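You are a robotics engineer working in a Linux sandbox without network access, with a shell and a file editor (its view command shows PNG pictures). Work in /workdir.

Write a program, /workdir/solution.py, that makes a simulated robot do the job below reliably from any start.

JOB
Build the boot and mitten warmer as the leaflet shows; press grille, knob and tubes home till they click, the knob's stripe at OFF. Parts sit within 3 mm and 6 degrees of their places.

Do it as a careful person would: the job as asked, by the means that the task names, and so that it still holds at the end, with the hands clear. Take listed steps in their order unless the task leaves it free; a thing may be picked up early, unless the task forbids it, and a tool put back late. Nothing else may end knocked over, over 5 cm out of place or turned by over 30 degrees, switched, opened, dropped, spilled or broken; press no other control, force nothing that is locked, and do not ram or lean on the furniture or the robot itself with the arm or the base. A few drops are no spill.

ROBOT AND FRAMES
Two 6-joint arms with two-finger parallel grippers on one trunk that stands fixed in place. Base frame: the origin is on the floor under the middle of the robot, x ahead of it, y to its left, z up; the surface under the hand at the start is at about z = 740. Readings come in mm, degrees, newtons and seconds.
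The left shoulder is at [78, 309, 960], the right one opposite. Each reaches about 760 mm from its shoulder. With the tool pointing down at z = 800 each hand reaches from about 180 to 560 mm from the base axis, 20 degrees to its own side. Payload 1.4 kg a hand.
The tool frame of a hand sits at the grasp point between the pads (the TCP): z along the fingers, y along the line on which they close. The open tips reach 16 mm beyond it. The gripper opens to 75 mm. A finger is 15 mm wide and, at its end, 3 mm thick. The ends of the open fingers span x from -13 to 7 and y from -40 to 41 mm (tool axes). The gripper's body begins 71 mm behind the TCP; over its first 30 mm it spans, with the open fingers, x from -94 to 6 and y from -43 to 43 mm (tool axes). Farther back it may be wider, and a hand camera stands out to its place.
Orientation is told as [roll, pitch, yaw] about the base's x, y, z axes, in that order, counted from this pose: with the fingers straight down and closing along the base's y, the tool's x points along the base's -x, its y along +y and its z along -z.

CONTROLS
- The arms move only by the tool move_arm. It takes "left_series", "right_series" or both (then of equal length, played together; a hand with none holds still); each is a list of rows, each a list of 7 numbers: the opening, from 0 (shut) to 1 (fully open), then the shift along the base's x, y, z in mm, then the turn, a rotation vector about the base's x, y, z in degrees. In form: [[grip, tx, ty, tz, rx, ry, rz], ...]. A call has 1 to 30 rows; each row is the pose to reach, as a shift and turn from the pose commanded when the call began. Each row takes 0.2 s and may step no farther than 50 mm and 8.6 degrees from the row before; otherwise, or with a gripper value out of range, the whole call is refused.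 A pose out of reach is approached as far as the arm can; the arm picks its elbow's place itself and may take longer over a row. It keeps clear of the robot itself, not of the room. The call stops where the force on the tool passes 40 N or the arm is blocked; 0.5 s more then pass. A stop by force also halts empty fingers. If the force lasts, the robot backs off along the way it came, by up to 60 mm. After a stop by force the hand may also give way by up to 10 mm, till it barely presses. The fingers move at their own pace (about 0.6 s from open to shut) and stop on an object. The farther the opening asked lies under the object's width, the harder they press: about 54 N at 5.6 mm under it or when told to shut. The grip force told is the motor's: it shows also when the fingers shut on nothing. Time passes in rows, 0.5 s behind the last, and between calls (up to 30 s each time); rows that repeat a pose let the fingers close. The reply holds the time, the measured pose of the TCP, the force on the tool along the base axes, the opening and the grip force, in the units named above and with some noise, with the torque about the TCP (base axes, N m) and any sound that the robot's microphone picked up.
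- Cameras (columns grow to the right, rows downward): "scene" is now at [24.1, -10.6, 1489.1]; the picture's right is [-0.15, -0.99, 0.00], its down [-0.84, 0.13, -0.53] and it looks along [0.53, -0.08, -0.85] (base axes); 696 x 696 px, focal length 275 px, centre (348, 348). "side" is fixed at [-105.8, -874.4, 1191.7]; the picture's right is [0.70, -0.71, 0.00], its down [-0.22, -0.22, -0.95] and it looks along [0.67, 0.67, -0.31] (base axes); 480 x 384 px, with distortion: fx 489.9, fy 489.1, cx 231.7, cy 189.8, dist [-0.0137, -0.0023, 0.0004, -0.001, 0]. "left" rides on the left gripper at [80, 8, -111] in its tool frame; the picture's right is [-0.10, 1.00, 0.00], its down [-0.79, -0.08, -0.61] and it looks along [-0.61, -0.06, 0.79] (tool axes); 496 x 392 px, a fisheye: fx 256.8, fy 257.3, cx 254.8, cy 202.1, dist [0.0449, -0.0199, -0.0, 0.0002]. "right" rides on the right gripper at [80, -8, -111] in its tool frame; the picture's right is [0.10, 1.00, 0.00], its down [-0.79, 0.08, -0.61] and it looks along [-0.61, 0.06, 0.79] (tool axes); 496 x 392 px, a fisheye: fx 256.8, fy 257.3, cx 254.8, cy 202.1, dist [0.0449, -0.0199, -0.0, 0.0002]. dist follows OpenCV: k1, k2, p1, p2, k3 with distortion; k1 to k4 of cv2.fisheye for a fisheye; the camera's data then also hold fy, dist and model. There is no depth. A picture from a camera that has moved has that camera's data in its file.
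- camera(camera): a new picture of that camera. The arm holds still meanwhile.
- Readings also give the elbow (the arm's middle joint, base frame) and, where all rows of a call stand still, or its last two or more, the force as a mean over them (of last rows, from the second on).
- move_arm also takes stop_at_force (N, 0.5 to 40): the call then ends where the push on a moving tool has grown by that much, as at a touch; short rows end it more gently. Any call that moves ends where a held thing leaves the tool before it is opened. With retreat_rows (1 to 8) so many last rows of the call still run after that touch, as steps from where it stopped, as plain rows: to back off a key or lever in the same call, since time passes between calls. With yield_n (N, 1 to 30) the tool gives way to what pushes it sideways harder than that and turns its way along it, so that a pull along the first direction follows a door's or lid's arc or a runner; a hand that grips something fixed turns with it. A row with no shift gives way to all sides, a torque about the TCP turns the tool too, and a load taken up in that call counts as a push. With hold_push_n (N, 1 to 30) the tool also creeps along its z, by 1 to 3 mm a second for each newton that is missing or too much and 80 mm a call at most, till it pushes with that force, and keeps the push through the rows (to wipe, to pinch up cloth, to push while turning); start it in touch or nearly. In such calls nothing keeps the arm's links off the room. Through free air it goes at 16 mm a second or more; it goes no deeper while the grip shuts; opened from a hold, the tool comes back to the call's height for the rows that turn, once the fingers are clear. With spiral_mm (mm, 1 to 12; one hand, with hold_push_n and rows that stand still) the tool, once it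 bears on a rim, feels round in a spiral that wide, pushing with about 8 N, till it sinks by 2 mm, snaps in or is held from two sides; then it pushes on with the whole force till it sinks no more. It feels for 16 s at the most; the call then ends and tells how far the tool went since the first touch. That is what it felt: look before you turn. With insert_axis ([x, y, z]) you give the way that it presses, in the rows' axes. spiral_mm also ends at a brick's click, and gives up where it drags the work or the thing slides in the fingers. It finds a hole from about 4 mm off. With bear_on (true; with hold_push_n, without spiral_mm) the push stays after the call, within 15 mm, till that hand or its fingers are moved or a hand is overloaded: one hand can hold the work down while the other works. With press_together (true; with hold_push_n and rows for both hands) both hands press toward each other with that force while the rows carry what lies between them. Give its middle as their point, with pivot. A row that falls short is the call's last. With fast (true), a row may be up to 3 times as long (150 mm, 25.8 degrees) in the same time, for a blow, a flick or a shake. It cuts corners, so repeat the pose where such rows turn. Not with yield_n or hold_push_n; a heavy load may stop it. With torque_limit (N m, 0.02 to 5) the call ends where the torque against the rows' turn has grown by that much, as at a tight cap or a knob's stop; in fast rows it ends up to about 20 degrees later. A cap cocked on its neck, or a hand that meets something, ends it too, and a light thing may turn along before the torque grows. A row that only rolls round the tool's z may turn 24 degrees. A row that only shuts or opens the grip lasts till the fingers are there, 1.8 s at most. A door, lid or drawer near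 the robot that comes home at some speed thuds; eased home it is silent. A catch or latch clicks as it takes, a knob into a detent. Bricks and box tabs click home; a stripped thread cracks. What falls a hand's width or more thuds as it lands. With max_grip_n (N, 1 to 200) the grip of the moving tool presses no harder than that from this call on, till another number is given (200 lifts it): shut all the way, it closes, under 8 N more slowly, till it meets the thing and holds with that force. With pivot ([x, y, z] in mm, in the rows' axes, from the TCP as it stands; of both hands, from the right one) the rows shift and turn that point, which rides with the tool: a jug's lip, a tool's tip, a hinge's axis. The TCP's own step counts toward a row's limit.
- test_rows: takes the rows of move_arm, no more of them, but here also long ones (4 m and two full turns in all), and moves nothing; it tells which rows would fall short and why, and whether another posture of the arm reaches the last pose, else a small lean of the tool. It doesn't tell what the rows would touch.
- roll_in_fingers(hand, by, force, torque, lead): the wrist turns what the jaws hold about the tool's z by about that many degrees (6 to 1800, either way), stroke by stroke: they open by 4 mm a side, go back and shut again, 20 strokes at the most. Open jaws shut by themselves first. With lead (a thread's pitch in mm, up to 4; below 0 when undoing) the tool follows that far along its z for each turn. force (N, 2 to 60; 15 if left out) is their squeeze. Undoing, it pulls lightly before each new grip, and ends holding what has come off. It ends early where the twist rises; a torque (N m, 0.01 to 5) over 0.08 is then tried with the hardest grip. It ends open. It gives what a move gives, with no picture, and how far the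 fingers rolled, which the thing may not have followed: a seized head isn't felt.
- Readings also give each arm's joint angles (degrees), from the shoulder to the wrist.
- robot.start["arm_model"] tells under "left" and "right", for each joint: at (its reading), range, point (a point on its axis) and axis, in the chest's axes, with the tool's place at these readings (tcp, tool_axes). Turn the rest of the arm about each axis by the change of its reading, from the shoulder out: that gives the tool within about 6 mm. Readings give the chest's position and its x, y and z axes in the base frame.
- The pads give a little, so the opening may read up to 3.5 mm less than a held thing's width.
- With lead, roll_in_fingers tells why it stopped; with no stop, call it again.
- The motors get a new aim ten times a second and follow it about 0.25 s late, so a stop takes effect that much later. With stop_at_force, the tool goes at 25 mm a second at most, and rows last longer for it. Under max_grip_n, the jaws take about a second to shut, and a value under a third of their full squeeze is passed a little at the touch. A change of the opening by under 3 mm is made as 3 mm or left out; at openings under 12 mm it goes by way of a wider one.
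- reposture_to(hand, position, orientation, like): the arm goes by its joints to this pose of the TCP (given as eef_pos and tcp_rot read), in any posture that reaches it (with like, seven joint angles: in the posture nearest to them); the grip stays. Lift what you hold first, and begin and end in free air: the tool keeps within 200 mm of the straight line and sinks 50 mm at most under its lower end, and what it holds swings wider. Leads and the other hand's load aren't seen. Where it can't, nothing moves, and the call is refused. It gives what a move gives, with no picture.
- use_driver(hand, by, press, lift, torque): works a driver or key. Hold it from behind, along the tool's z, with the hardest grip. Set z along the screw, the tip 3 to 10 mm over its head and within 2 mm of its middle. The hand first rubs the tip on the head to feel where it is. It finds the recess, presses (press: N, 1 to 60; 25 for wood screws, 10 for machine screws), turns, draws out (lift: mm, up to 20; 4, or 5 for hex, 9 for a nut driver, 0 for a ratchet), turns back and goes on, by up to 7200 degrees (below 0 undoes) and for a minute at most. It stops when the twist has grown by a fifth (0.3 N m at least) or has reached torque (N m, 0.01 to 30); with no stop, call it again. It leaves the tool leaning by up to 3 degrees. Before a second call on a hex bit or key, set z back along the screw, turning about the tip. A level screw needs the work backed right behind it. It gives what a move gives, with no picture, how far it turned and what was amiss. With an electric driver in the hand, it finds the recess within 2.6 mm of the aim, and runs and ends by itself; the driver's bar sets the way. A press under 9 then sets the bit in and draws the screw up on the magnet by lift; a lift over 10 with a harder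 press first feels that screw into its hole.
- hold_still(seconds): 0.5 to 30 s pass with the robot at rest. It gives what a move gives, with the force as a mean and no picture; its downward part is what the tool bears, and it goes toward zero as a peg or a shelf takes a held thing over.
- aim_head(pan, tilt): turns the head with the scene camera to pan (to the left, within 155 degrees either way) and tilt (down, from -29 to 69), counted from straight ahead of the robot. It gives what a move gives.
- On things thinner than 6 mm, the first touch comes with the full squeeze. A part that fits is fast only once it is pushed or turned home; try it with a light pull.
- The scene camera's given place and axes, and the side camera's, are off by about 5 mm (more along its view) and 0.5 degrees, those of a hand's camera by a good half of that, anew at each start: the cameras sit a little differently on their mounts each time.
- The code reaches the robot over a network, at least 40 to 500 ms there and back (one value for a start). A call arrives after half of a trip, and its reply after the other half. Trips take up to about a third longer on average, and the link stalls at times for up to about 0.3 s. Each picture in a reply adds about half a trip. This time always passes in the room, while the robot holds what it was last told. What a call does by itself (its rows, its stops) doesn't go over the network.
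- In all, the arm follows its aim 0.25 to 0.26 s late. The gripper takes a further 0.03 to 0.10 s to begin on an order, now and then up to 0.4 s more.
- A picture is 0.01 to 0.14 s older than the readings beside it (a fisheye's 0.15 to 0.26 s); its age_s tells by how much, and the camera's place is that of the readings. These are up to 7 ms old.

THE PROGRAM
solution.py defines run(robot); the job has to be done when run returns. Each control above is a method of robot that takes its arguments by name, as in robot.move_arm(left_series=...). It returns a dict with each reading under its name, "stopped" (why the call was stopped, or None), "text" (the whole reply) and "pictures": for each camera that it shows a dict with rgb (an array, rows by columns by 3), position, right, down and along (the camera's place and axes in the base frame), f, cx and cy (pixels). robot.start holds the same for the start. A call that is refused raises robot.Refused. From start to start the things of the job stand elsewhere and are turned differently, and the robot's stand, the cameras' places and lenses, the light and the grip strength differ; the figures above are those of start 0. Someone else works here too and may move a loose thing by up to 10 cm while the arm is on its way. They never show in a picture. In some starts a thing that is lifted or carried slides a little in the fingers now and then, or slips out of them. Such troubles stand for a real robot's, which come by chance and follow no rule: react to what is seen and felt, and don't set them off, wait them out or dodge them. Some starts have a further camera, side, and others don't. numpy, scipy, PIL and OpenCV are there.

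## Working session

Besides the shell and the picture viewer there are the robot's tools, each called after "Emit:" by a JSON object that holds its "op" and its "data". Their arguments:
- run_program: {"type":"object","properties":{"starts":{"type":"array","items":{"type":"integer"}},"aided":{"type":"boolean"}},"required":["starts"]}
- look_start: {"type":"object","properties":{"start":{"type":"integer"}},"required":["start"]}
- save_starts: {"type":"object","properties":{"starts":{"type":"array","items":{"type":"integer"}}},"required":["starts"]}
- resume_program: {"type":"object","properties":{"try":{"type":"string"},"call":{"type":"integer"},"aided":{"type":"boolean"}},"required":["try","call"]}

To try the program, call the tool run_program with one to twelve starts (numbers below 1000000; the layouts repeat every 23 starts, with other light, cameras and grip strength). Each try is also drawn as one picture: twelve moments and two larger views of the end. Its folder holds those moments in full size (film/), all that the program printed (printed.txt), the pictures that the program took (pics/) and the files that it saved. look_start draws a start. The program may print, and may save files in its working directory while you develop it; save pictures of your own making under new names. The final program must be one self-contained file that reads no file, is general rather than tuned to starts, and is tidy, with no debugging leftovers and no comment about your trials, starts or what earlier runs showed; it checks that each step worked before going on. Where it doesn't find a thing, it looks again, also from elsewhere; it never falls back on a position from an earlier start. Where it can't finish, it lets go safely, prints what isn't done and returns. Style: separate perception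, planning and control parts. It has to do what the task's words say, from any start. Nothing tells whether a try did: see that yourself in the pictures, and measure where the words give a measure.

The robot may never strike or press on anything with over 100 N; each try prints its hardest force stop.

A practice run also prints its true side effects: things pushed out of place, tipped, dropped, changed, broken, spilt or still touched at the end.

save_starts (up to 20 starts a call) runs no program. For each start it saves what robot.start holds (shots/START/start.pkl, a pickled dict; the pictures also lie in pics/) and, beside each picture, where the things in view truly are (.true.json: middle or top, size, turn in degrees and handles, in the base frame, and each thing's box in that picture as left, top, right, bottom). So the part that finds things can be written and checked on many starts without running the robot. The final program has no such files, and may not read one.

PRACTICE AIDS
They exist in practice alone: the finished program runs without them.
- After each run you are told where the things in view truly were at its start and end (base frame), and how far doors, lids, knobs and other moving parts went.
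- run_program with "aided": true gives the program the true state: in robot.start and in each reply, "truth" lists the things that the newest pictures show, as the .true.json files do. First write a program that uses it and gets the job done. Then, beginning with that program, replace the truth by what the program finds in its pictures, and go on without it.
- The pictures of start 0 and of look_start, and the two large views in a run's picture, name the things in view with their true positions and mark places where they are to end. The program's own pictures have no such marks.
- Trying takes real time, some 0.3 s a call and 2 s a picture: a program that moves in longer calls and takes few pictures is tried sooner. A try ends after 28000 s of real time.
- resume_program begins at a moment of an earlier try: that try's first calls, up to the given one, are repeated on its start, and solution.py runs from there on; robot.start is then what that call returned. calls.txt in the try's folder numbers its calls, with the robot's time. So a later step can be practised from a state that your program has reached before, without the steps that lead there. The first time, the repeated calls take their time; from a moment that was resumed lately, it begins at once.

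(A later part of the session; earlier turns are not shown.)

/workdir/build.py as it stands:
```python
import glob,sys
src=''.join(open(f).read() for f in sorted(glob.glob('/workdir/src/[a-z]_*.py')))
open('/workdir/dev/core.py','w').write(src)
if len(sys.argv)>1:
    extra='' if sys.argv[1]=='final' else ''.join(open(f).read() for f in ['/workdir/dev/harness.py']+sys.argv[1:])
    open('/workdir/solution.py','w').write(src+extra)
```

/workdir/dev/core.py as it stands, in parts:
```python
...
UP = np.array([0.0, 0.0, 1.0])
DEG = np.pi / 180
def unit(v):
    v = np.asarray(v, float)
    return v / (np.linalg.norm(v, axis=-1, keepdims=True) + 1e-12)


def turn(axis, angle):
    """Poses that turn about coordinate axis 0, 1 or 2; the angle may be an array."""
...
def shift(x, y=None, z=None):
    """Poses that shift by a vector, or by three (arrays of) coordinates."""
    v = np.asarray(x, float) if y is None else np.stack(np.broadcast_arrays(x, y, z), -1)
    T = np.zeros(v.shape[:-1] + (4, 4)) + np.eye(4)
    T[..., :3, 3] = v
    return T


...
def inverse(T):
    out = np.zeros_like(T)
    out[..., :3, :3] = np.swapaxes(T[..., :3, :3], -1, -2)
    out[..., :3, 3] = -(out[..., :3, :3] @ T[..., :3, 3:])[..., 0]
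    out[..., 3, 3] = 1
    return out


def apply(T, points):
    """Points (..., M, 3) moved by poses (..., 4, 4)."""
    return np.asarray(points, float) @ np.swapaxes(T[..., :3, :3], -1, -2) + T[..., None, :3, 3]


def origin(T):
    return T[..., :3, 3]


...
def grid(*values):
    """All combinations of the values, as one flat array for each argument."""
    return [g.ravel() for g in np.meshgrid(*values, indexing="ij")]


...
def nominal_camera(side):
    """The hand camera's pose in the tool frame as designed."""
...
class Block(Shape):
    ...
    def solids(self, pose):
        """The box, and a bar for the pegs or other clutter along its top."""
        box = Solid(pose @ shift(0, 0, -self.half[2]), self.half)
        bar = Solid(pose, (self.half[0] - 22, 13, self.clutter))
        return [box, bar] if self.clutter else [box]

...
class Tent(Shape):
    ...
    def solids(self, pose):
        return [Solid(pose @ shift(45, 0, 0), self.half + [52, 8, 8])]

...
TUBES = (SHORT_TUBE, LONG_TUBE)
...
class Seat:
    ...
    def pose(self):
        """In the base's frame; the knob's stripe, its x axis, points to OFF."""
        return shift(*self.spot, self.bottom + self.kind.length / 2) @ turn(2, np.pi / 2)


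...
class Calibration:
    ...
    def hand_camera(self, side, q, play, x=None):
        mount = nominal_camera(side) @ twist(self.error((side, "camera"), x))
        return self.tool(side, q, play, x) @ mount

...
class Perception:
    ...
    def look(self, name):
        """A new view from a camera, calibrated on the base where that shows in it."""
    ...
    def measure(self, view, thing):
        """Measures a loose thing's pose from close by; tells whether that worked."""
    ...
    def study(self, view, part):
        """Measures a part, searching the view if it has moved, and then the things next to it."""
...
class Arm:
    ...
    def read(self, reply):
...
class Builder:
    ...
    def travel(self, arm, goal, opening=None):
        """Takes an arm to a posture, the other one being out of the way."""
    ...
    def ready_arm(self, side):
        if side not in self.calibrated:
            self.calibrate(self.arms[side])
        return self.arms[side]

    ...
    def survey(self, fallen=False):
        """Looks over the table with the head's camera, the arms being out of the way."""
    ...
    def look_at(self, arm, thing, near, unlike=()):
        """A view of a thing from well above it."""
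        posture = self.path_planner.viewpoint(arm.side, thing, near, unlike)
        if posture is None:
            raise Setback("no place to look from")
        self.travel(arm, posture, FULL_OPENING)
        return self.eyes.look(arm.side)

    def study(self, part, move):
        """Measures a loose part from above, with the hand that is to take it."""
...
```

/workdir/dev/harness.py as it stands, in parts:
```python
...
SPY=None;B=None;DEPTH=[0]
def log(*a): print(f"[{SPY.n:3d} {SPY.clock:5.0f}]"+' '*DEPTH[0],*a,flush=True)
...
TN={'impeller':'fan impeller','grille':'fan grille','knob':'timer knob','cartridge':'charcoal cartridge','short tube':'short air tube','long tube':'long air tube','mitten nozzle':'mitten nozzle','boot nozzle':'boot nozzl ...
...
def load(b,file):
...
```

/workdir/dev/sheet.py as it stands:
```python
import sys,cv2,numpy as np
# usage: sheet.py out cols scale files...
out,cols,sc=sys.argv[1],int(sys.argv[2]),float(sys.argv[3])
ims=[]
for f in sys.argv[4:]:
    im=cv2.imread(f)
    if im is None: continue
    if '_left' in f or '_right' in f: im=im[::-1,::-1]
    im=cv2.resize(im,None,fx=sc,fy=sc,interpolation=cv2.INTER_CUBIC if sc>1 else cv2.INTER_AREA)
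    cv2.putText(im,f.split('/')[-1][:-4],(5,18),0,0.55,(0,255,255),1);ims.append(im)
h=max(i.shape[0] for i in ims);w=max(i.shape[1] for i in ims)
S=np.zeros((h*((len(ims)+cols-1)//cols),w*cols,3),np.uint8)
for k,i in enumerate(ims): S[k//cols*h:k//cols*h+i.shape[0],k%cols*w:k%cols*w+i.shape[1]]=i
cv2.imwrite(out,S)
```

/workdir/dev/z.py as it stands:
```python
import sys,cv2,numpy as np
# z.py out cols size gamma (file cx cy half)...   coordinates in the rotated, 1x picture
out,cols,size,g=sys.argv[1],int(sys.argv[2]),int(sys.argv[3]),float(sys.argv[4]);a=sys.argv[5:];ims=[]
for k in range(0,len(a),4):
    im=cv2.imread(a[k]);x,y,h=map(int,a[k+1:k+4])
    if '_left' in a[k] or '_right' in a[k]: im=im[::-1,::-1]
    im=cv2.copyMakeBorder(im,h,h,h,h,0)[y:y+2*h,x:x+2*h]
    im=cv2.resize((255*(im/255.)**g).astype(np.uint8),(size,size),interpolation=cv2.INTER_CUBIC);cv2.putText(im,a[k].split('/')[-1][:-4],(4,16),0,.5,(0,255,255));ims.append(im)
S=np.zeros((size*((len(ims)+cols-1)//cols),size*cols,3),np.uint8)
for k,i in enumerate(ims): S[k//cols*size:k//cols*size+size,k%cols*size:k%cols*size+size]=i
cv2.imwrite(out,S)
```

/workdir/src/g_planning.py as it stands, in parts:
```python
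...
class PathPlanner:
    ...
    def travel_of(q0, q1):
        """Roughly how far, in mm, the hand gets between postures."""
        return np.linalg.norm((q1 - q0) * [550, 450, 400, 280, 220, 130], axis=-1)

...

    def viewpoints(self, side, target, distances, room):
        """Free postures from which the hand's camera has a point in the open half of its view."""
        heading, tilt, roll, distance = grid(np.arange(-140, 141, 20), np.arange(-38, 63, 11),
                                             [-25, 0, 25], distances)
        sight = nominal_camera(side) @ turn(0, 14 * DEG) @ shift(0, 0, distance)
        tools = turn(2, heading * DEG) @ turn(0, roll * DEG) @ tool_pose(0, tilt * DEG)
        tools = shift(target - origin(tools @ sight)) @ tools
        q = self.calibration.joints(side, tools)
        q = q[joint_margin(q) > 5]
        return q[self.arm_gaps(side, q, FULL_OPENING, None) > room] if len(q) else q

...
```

View /workdir/view/a.png

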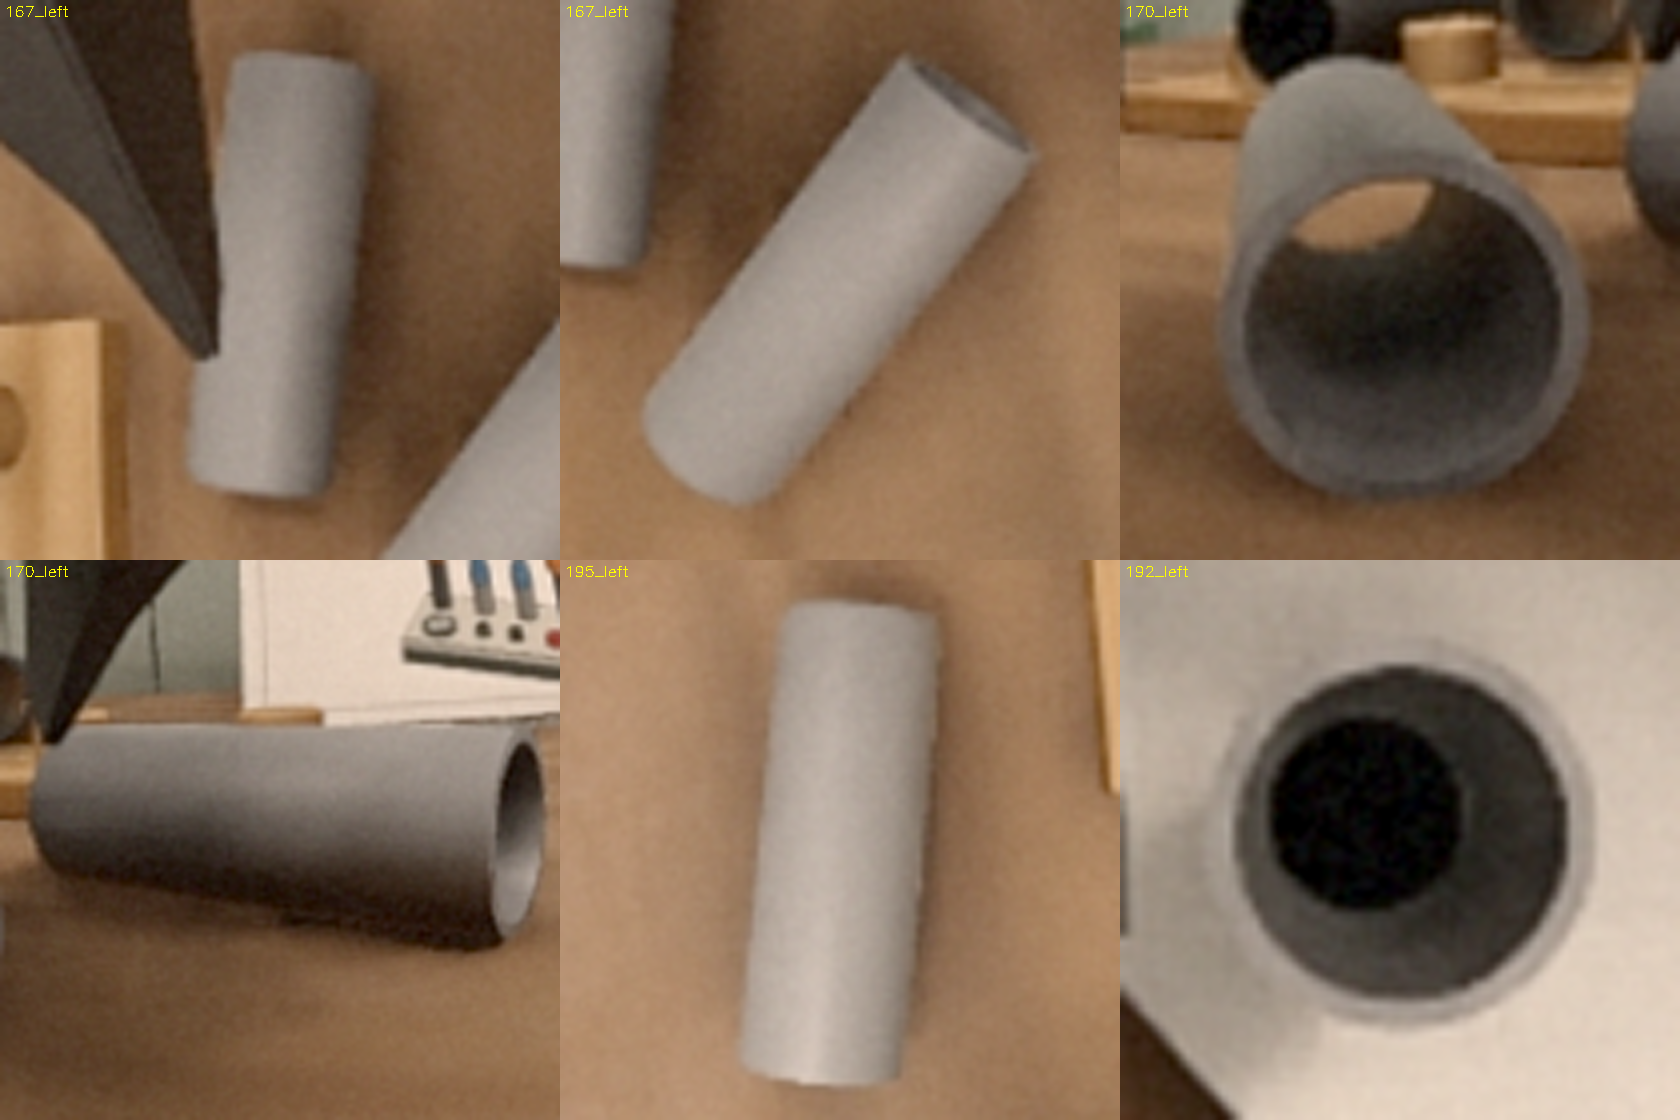

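```bash
cd /workdir; P=runs/017_start8/pics; python dev/sheet.py view/a.png 3 1.3 $P/176_left.png $P/179_left.png $P/198_left.png $P/204_left.png $P/226_left.png $P/228_left.png $P/232_left.png $P/255_left.png $P/279_left.png; python - <<'E'
import json,glob
for i in range(23):
    th={}
    for f in glob.glob(f'/workdir/shots/{i}/pics/*.true.json'):
        for t in json.load(open(f))['things']: th[(t['name'],tuple(t['centre']))]=t
    print(i,[(t['name'][0],t['yaw'],t['tilt']) for t in th.values() if 'air tube' in t['name']],[t['yaw'] for t in th.values() if t['name']=='tube board'])
E
```

```text
0 [('l', 141.0, 90), ('s', 0.0, 90), ('s', -134.0, 81), ('l', -64.0, 83)] [-89.0]
1 [('l', -26.0, 90), ('s', 174.0, 90), ('s', 127.0, 90), ('l', 35.0, 90)] [-97.0]
2 [('l', -124.0, 82), ('s', 100.0, 90), ('s', -167.0, 90), ('l', -102.0, 85)] [-116.0]
3 [('l', 65.0, 90), ('s', -51.0, 90), ('s', 74.0, 90), ('l', 92.0, 90)] [-75.0]
4 [('l', -19.0, 90), ('s', 25.0, 98), ('s', 135.0, 90), ('l', 96.0, 90)] [-108.0]
5 [('l', -87.0, 90), ('s', -136.0, 90), ('s', -15.0, 90), ('l', 119.0, 98)] [-89.0]
6 [('l', -111.0, 96), ('s', 144.0, 90), ('s', 16.0, 90), ('l', 113.0, 90)] [-69.0]
7 [('l', 10.0, 85), ('s', -176.0, 90), ('s', 163.0, 90), ('l', 166.0, 90)] [-88.0]
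8 [('l', 99.0, 90), ('s', -54.0, 90), ('s', -21.0, 90), ('l', 102.0, 97)] [-102.0]
9 [('l', 23.0, 90), ('s', -74.0, 100), ('s', 54.0, 90), ('l', 63.0, 90)] [-94.0]
10 [('l', -144.0, 90), ('s', 99.0, 90), ('s', -62.0, 100), ('l', -107.0, 97)] [-86.0]
11 [('l', -45.0, 90), ('s', 24.0, 90), ('s', 7.0, 90), ('l', -158.0, 90)] []
12 [('l', 66.0, 90), ('s', 157.0, 90), ('s', 2.0, 90), ('l', -111.0, 84)] [-101.0]
13 [('l', -159.0, 90), ('s', 126.0, 90), ('s', -22.0, 90), ('l', 84.0, 90)] [-90.0]
14 [('l', -38.0, 81), ('s', -169.0, 90), ('s', 127.0, 90), ('l', 16.0, 90)] []
15 [('l', 58.0, 90), ('s', 167.0, 90), ('s', 156.0, 90), ('l', -147.0, 85)] [-90.0]
16 [('l', -58.0, 90), ('s', 147.0, 99), ('s', 147.0, 90), ('l', -104.0, 96)] []
17 [('l', -51.0, 90), ('s', -116.0, 100), ('s', 69.0, 90), ('l', 110.0, 90)] [-90.0]
18 [('l', 84.0, 90), ('s', 175.0, 90), ('s', -126.0, 90), ('l', -79.0, 96)] [-90.0]
19 [('l', 52.0, 90), ('s', 152.0, 90), ('s', -105.0, 81), ('l', -81.0, 83)] [-97.0]
20 [('l', -80.0, 96), ('s', -77.0, 100), ('s', 141.0, 90), ('l', -13.0, 90)] [-74.0]
21 [('l', -180.0, 90), ('s', 48.0, 82), ('s', -132.0, 81), ('l', -17.0, 90)] [-93.0]
22 [('l', 58.0, 90), ('s', 18.0, 90), ('s', -132.0, 81), ('l', -114.0, 84)] [-88.0]
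```

View /workdir/view/a.png

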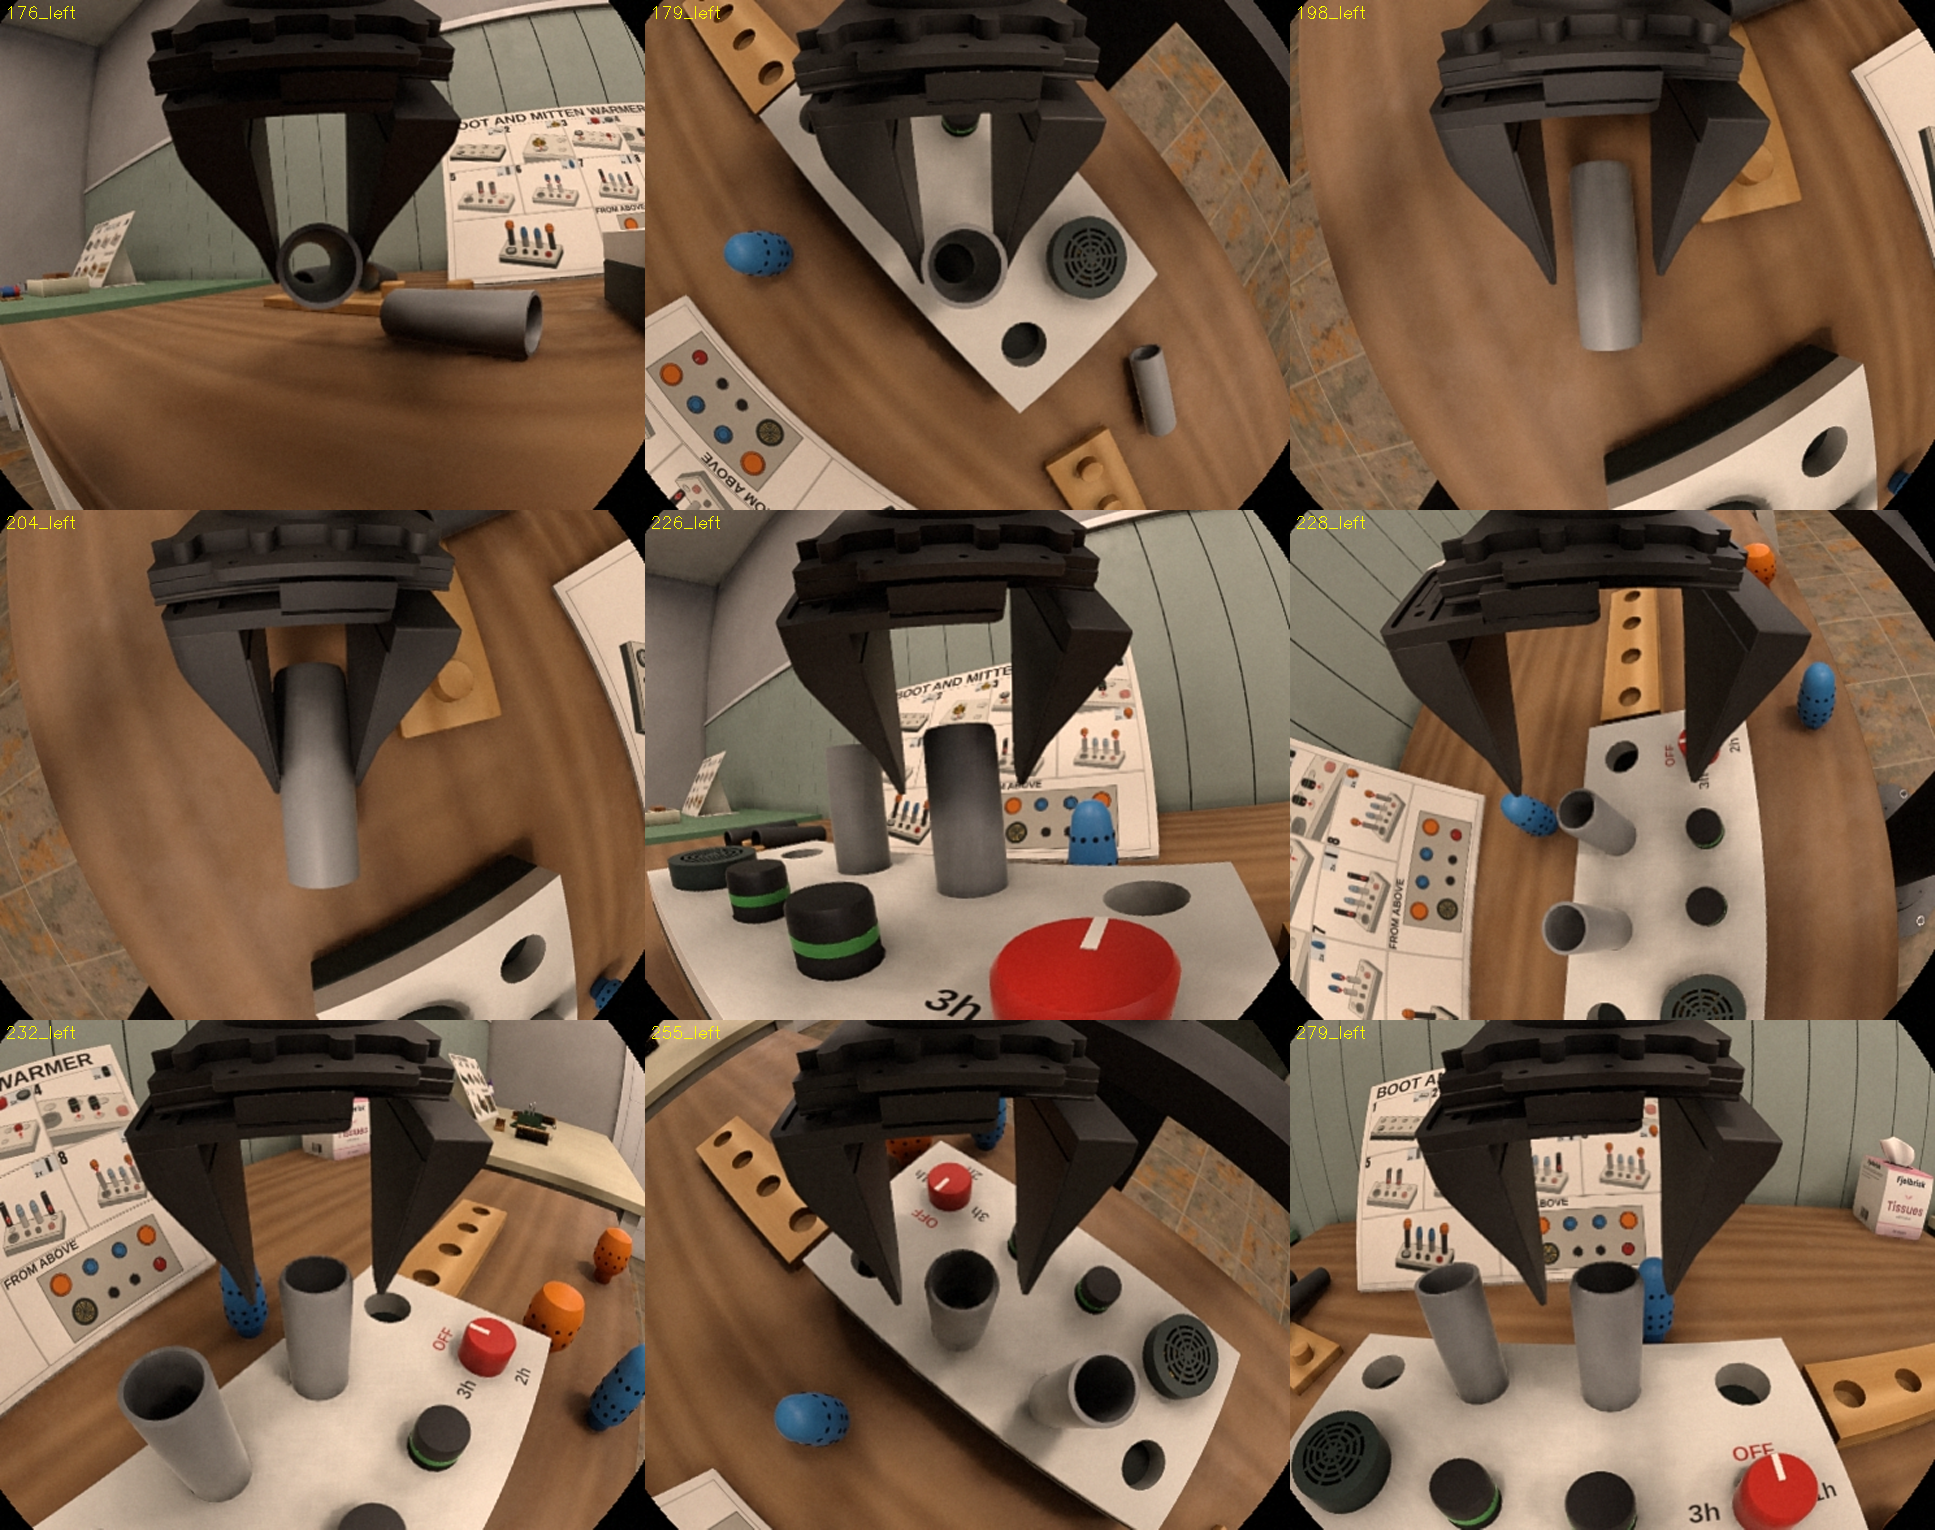

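```bash
cd /workdir; P=runs/017_start8/pics; python dev/z.py view/a.png 3 600 0.7 $P/226_left.png 242 185 40 $P/226_left.png 165 195 40 $P/232_left.png 243 200 40 $P/232_left.png 127 280 45 $P/204_left.png 248 270 40 $P/204_left.png 240 135 40
```

```text
(no output)
```

View /workdir/view/a.png

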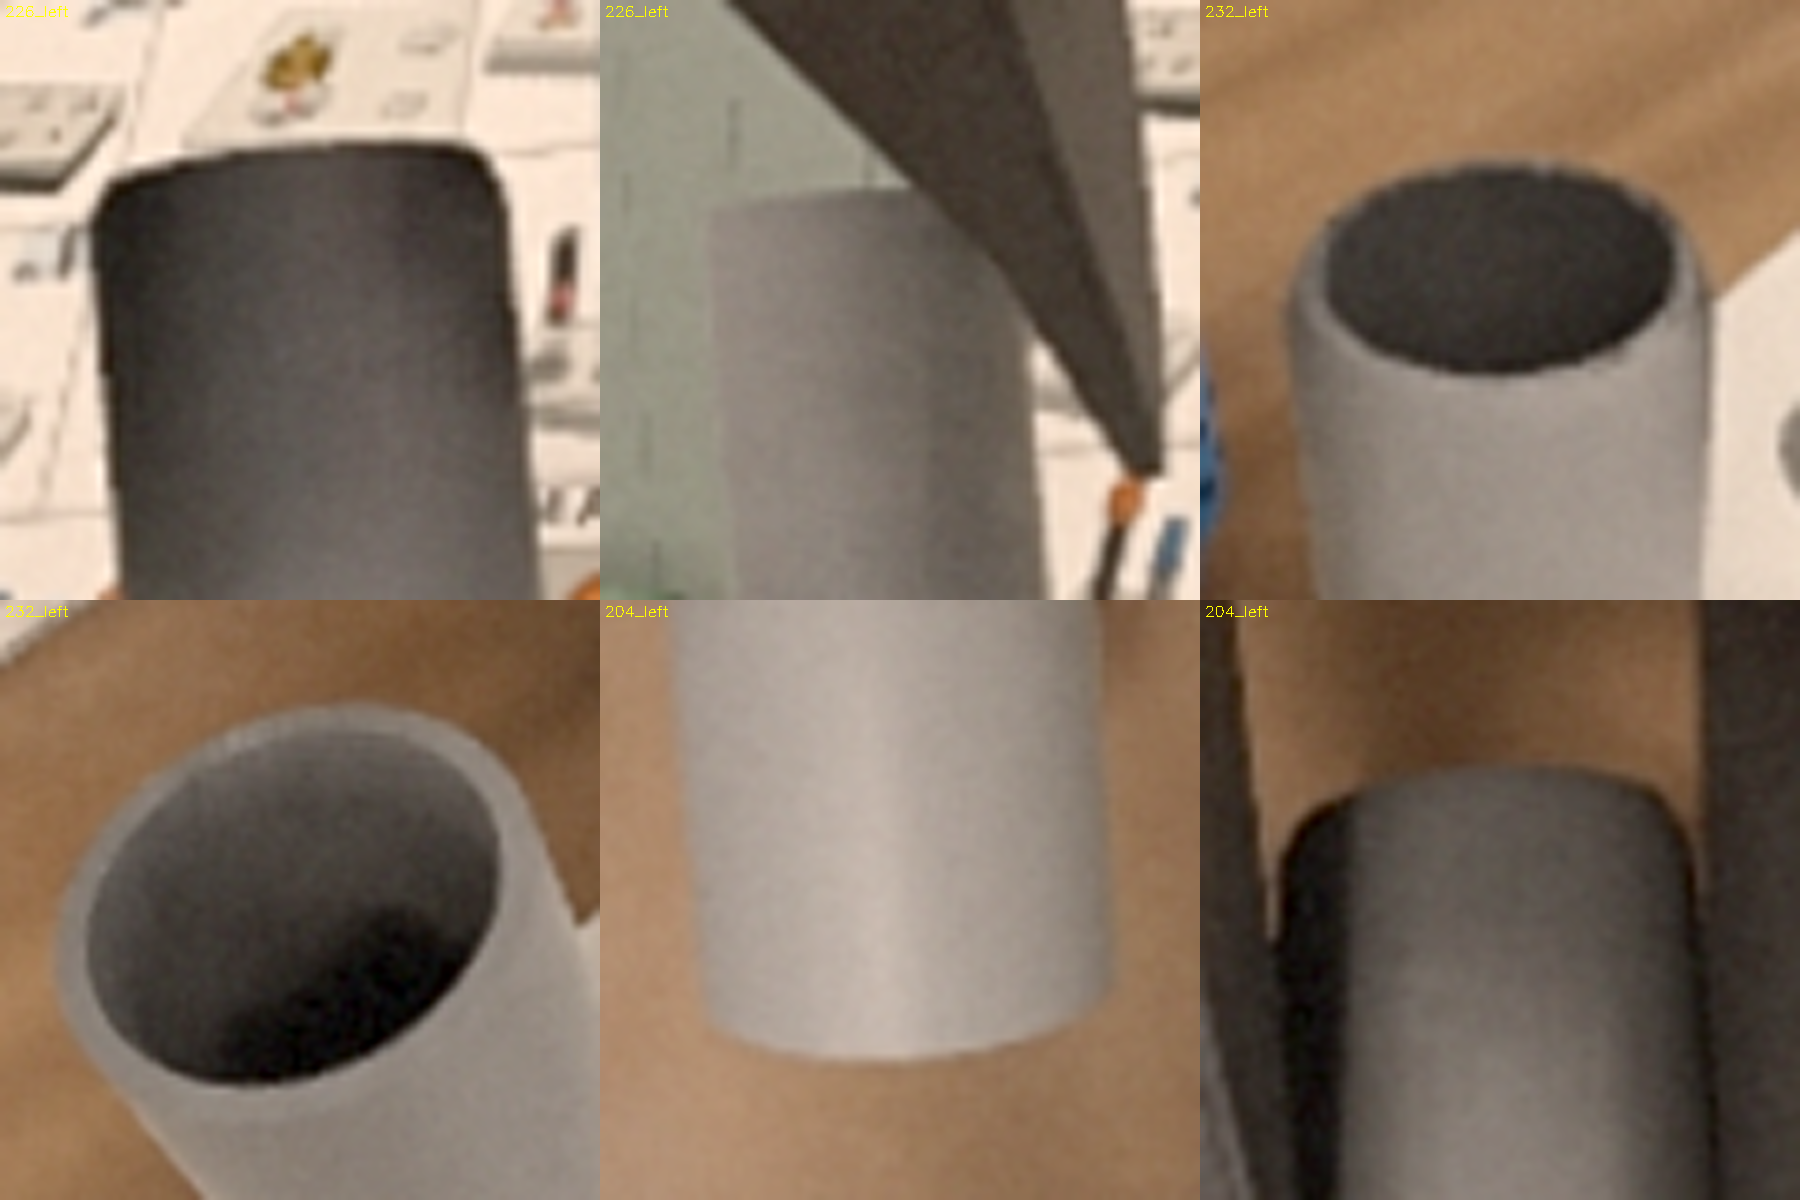

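```bash
cd /workdir
python - <<'E'
import re
p='/workdir/src/g_planning.py';s=open(p).read()
s=s.replace('''    def viewpoints(self, side, target, distances, room):
        """Free postures from which the hand's camera has a point in the open half of its view."""
        heading, tilt, roll, distance = grid(np.arange(-140, 141, 20), np.arange(-38, 63, 11),
                                             [-25, 0, 25], distances)
        sight = nominal_camera(side) @ turn(0, 14 * DEG) @ shift(0, 0, distance)
''','''    def viewpoints(self, side, target, distances, room, off_axis=14):
        """Free postures from which the hand's camera has a point in the open half of its view."""
        heading, tilt, roll, distance = grid(np.arange(-140, 141, 20), np.arange(-38, 63, 11),
                                             [-25, 0, 25], distances)
        sight = nominal_camera(side) @ turn(0, off_axis * DEG) @ shift(0, 0, distance)
''')
open(p,'w').write(s)
E
cat > dev/col.py <<'E'
CASES=[]
def keep(view,part,tag):
    d=dict(view.__dict__);d['likenesses']={};d['tones']=None;d['rgb']=d['rgb'].astype(np.float16);d['hidden']=d['hidden'].astype(np.uint8);d['rims']=d['rims'].astype(np.uint8)
    d['tc']=np.median(B.eyes.table_colours['left'],0)
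    c=[t for t in SPY.seen if t['name']==TN[part.shape.name]]
    CASES.append((tag,SPY.n,part.shape.name,d,part.pose.copy(),[(s.pose,tuple(s.half)) for s in B.world.solids([part])],c))
    pickle.dump(CASES,open('tubes.pkl','wb'))
def close_view(b,side,part,near,unlike):
    pp=b.path_planner;target=origin(part.pose)
    q=np.concatenate([pp.viewpoints(side,target,(135,150,165,180,200),16,o) for o in (14,27)])
    if not len(q): return None
    cams=b.calibration.hand_camera(side,q,0);way=origin(cams)-target
    ends=apply(part.pose,np.outer([-1,1],UP)*(part.shape.length/2+6))
    local=apply(inverse(cams),ends);ang=np.arctan2(local[...,1],local[...,2])/DEG
    ok=(ang.min(1)>-39)&(ang.max(1)<-2)
    costs=np.linalg.norm(way,axis=1)+100*(1-unit(way)[:,2])+100*np.abs(unit(way)@part.pose[:3,2])+.05*pp.travel_of(q,near)+1000*~ok
    for o in unlike: costs+=100*np.exp(-(pp.travel_of(q,o)/100)**2)
    log('close',np.linalg.norm(way,axis=1)[costs.argmin()],unit(way)[costs.argmin()],costs.min())
    return q[costs.argmin()]
def build(b):
    b.survey();arm=b.ready_arm('left')
    tubes=sorted([p for p in b.world.parts if p.shape in TUBES and p.pose is not None],key=lambda p:origin(p.pose)[1])
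    for part in tubes:
        try:
            v=b.look_at(arm,part,arm.q)
            if not b.eyes.study(v,part): continue
            keep(v,part,'far');un=[]
            for k in range(2):
                q=close_view(b,'left',part,arm.q,un)
                if q is None: break
                un.append(q);b.travel(arm,q,75);v=b.eyes.look('left')
                if b.eyes.measure(v,part): keep(v,part,'close')
        except (Setback,Blocked) as e: log('SETBACK',e)
Builder.build=build
Builder.finish=lambda s:None
E
python build.py dev/col.py; python -c "import solution"
```

```text
(no output)
```

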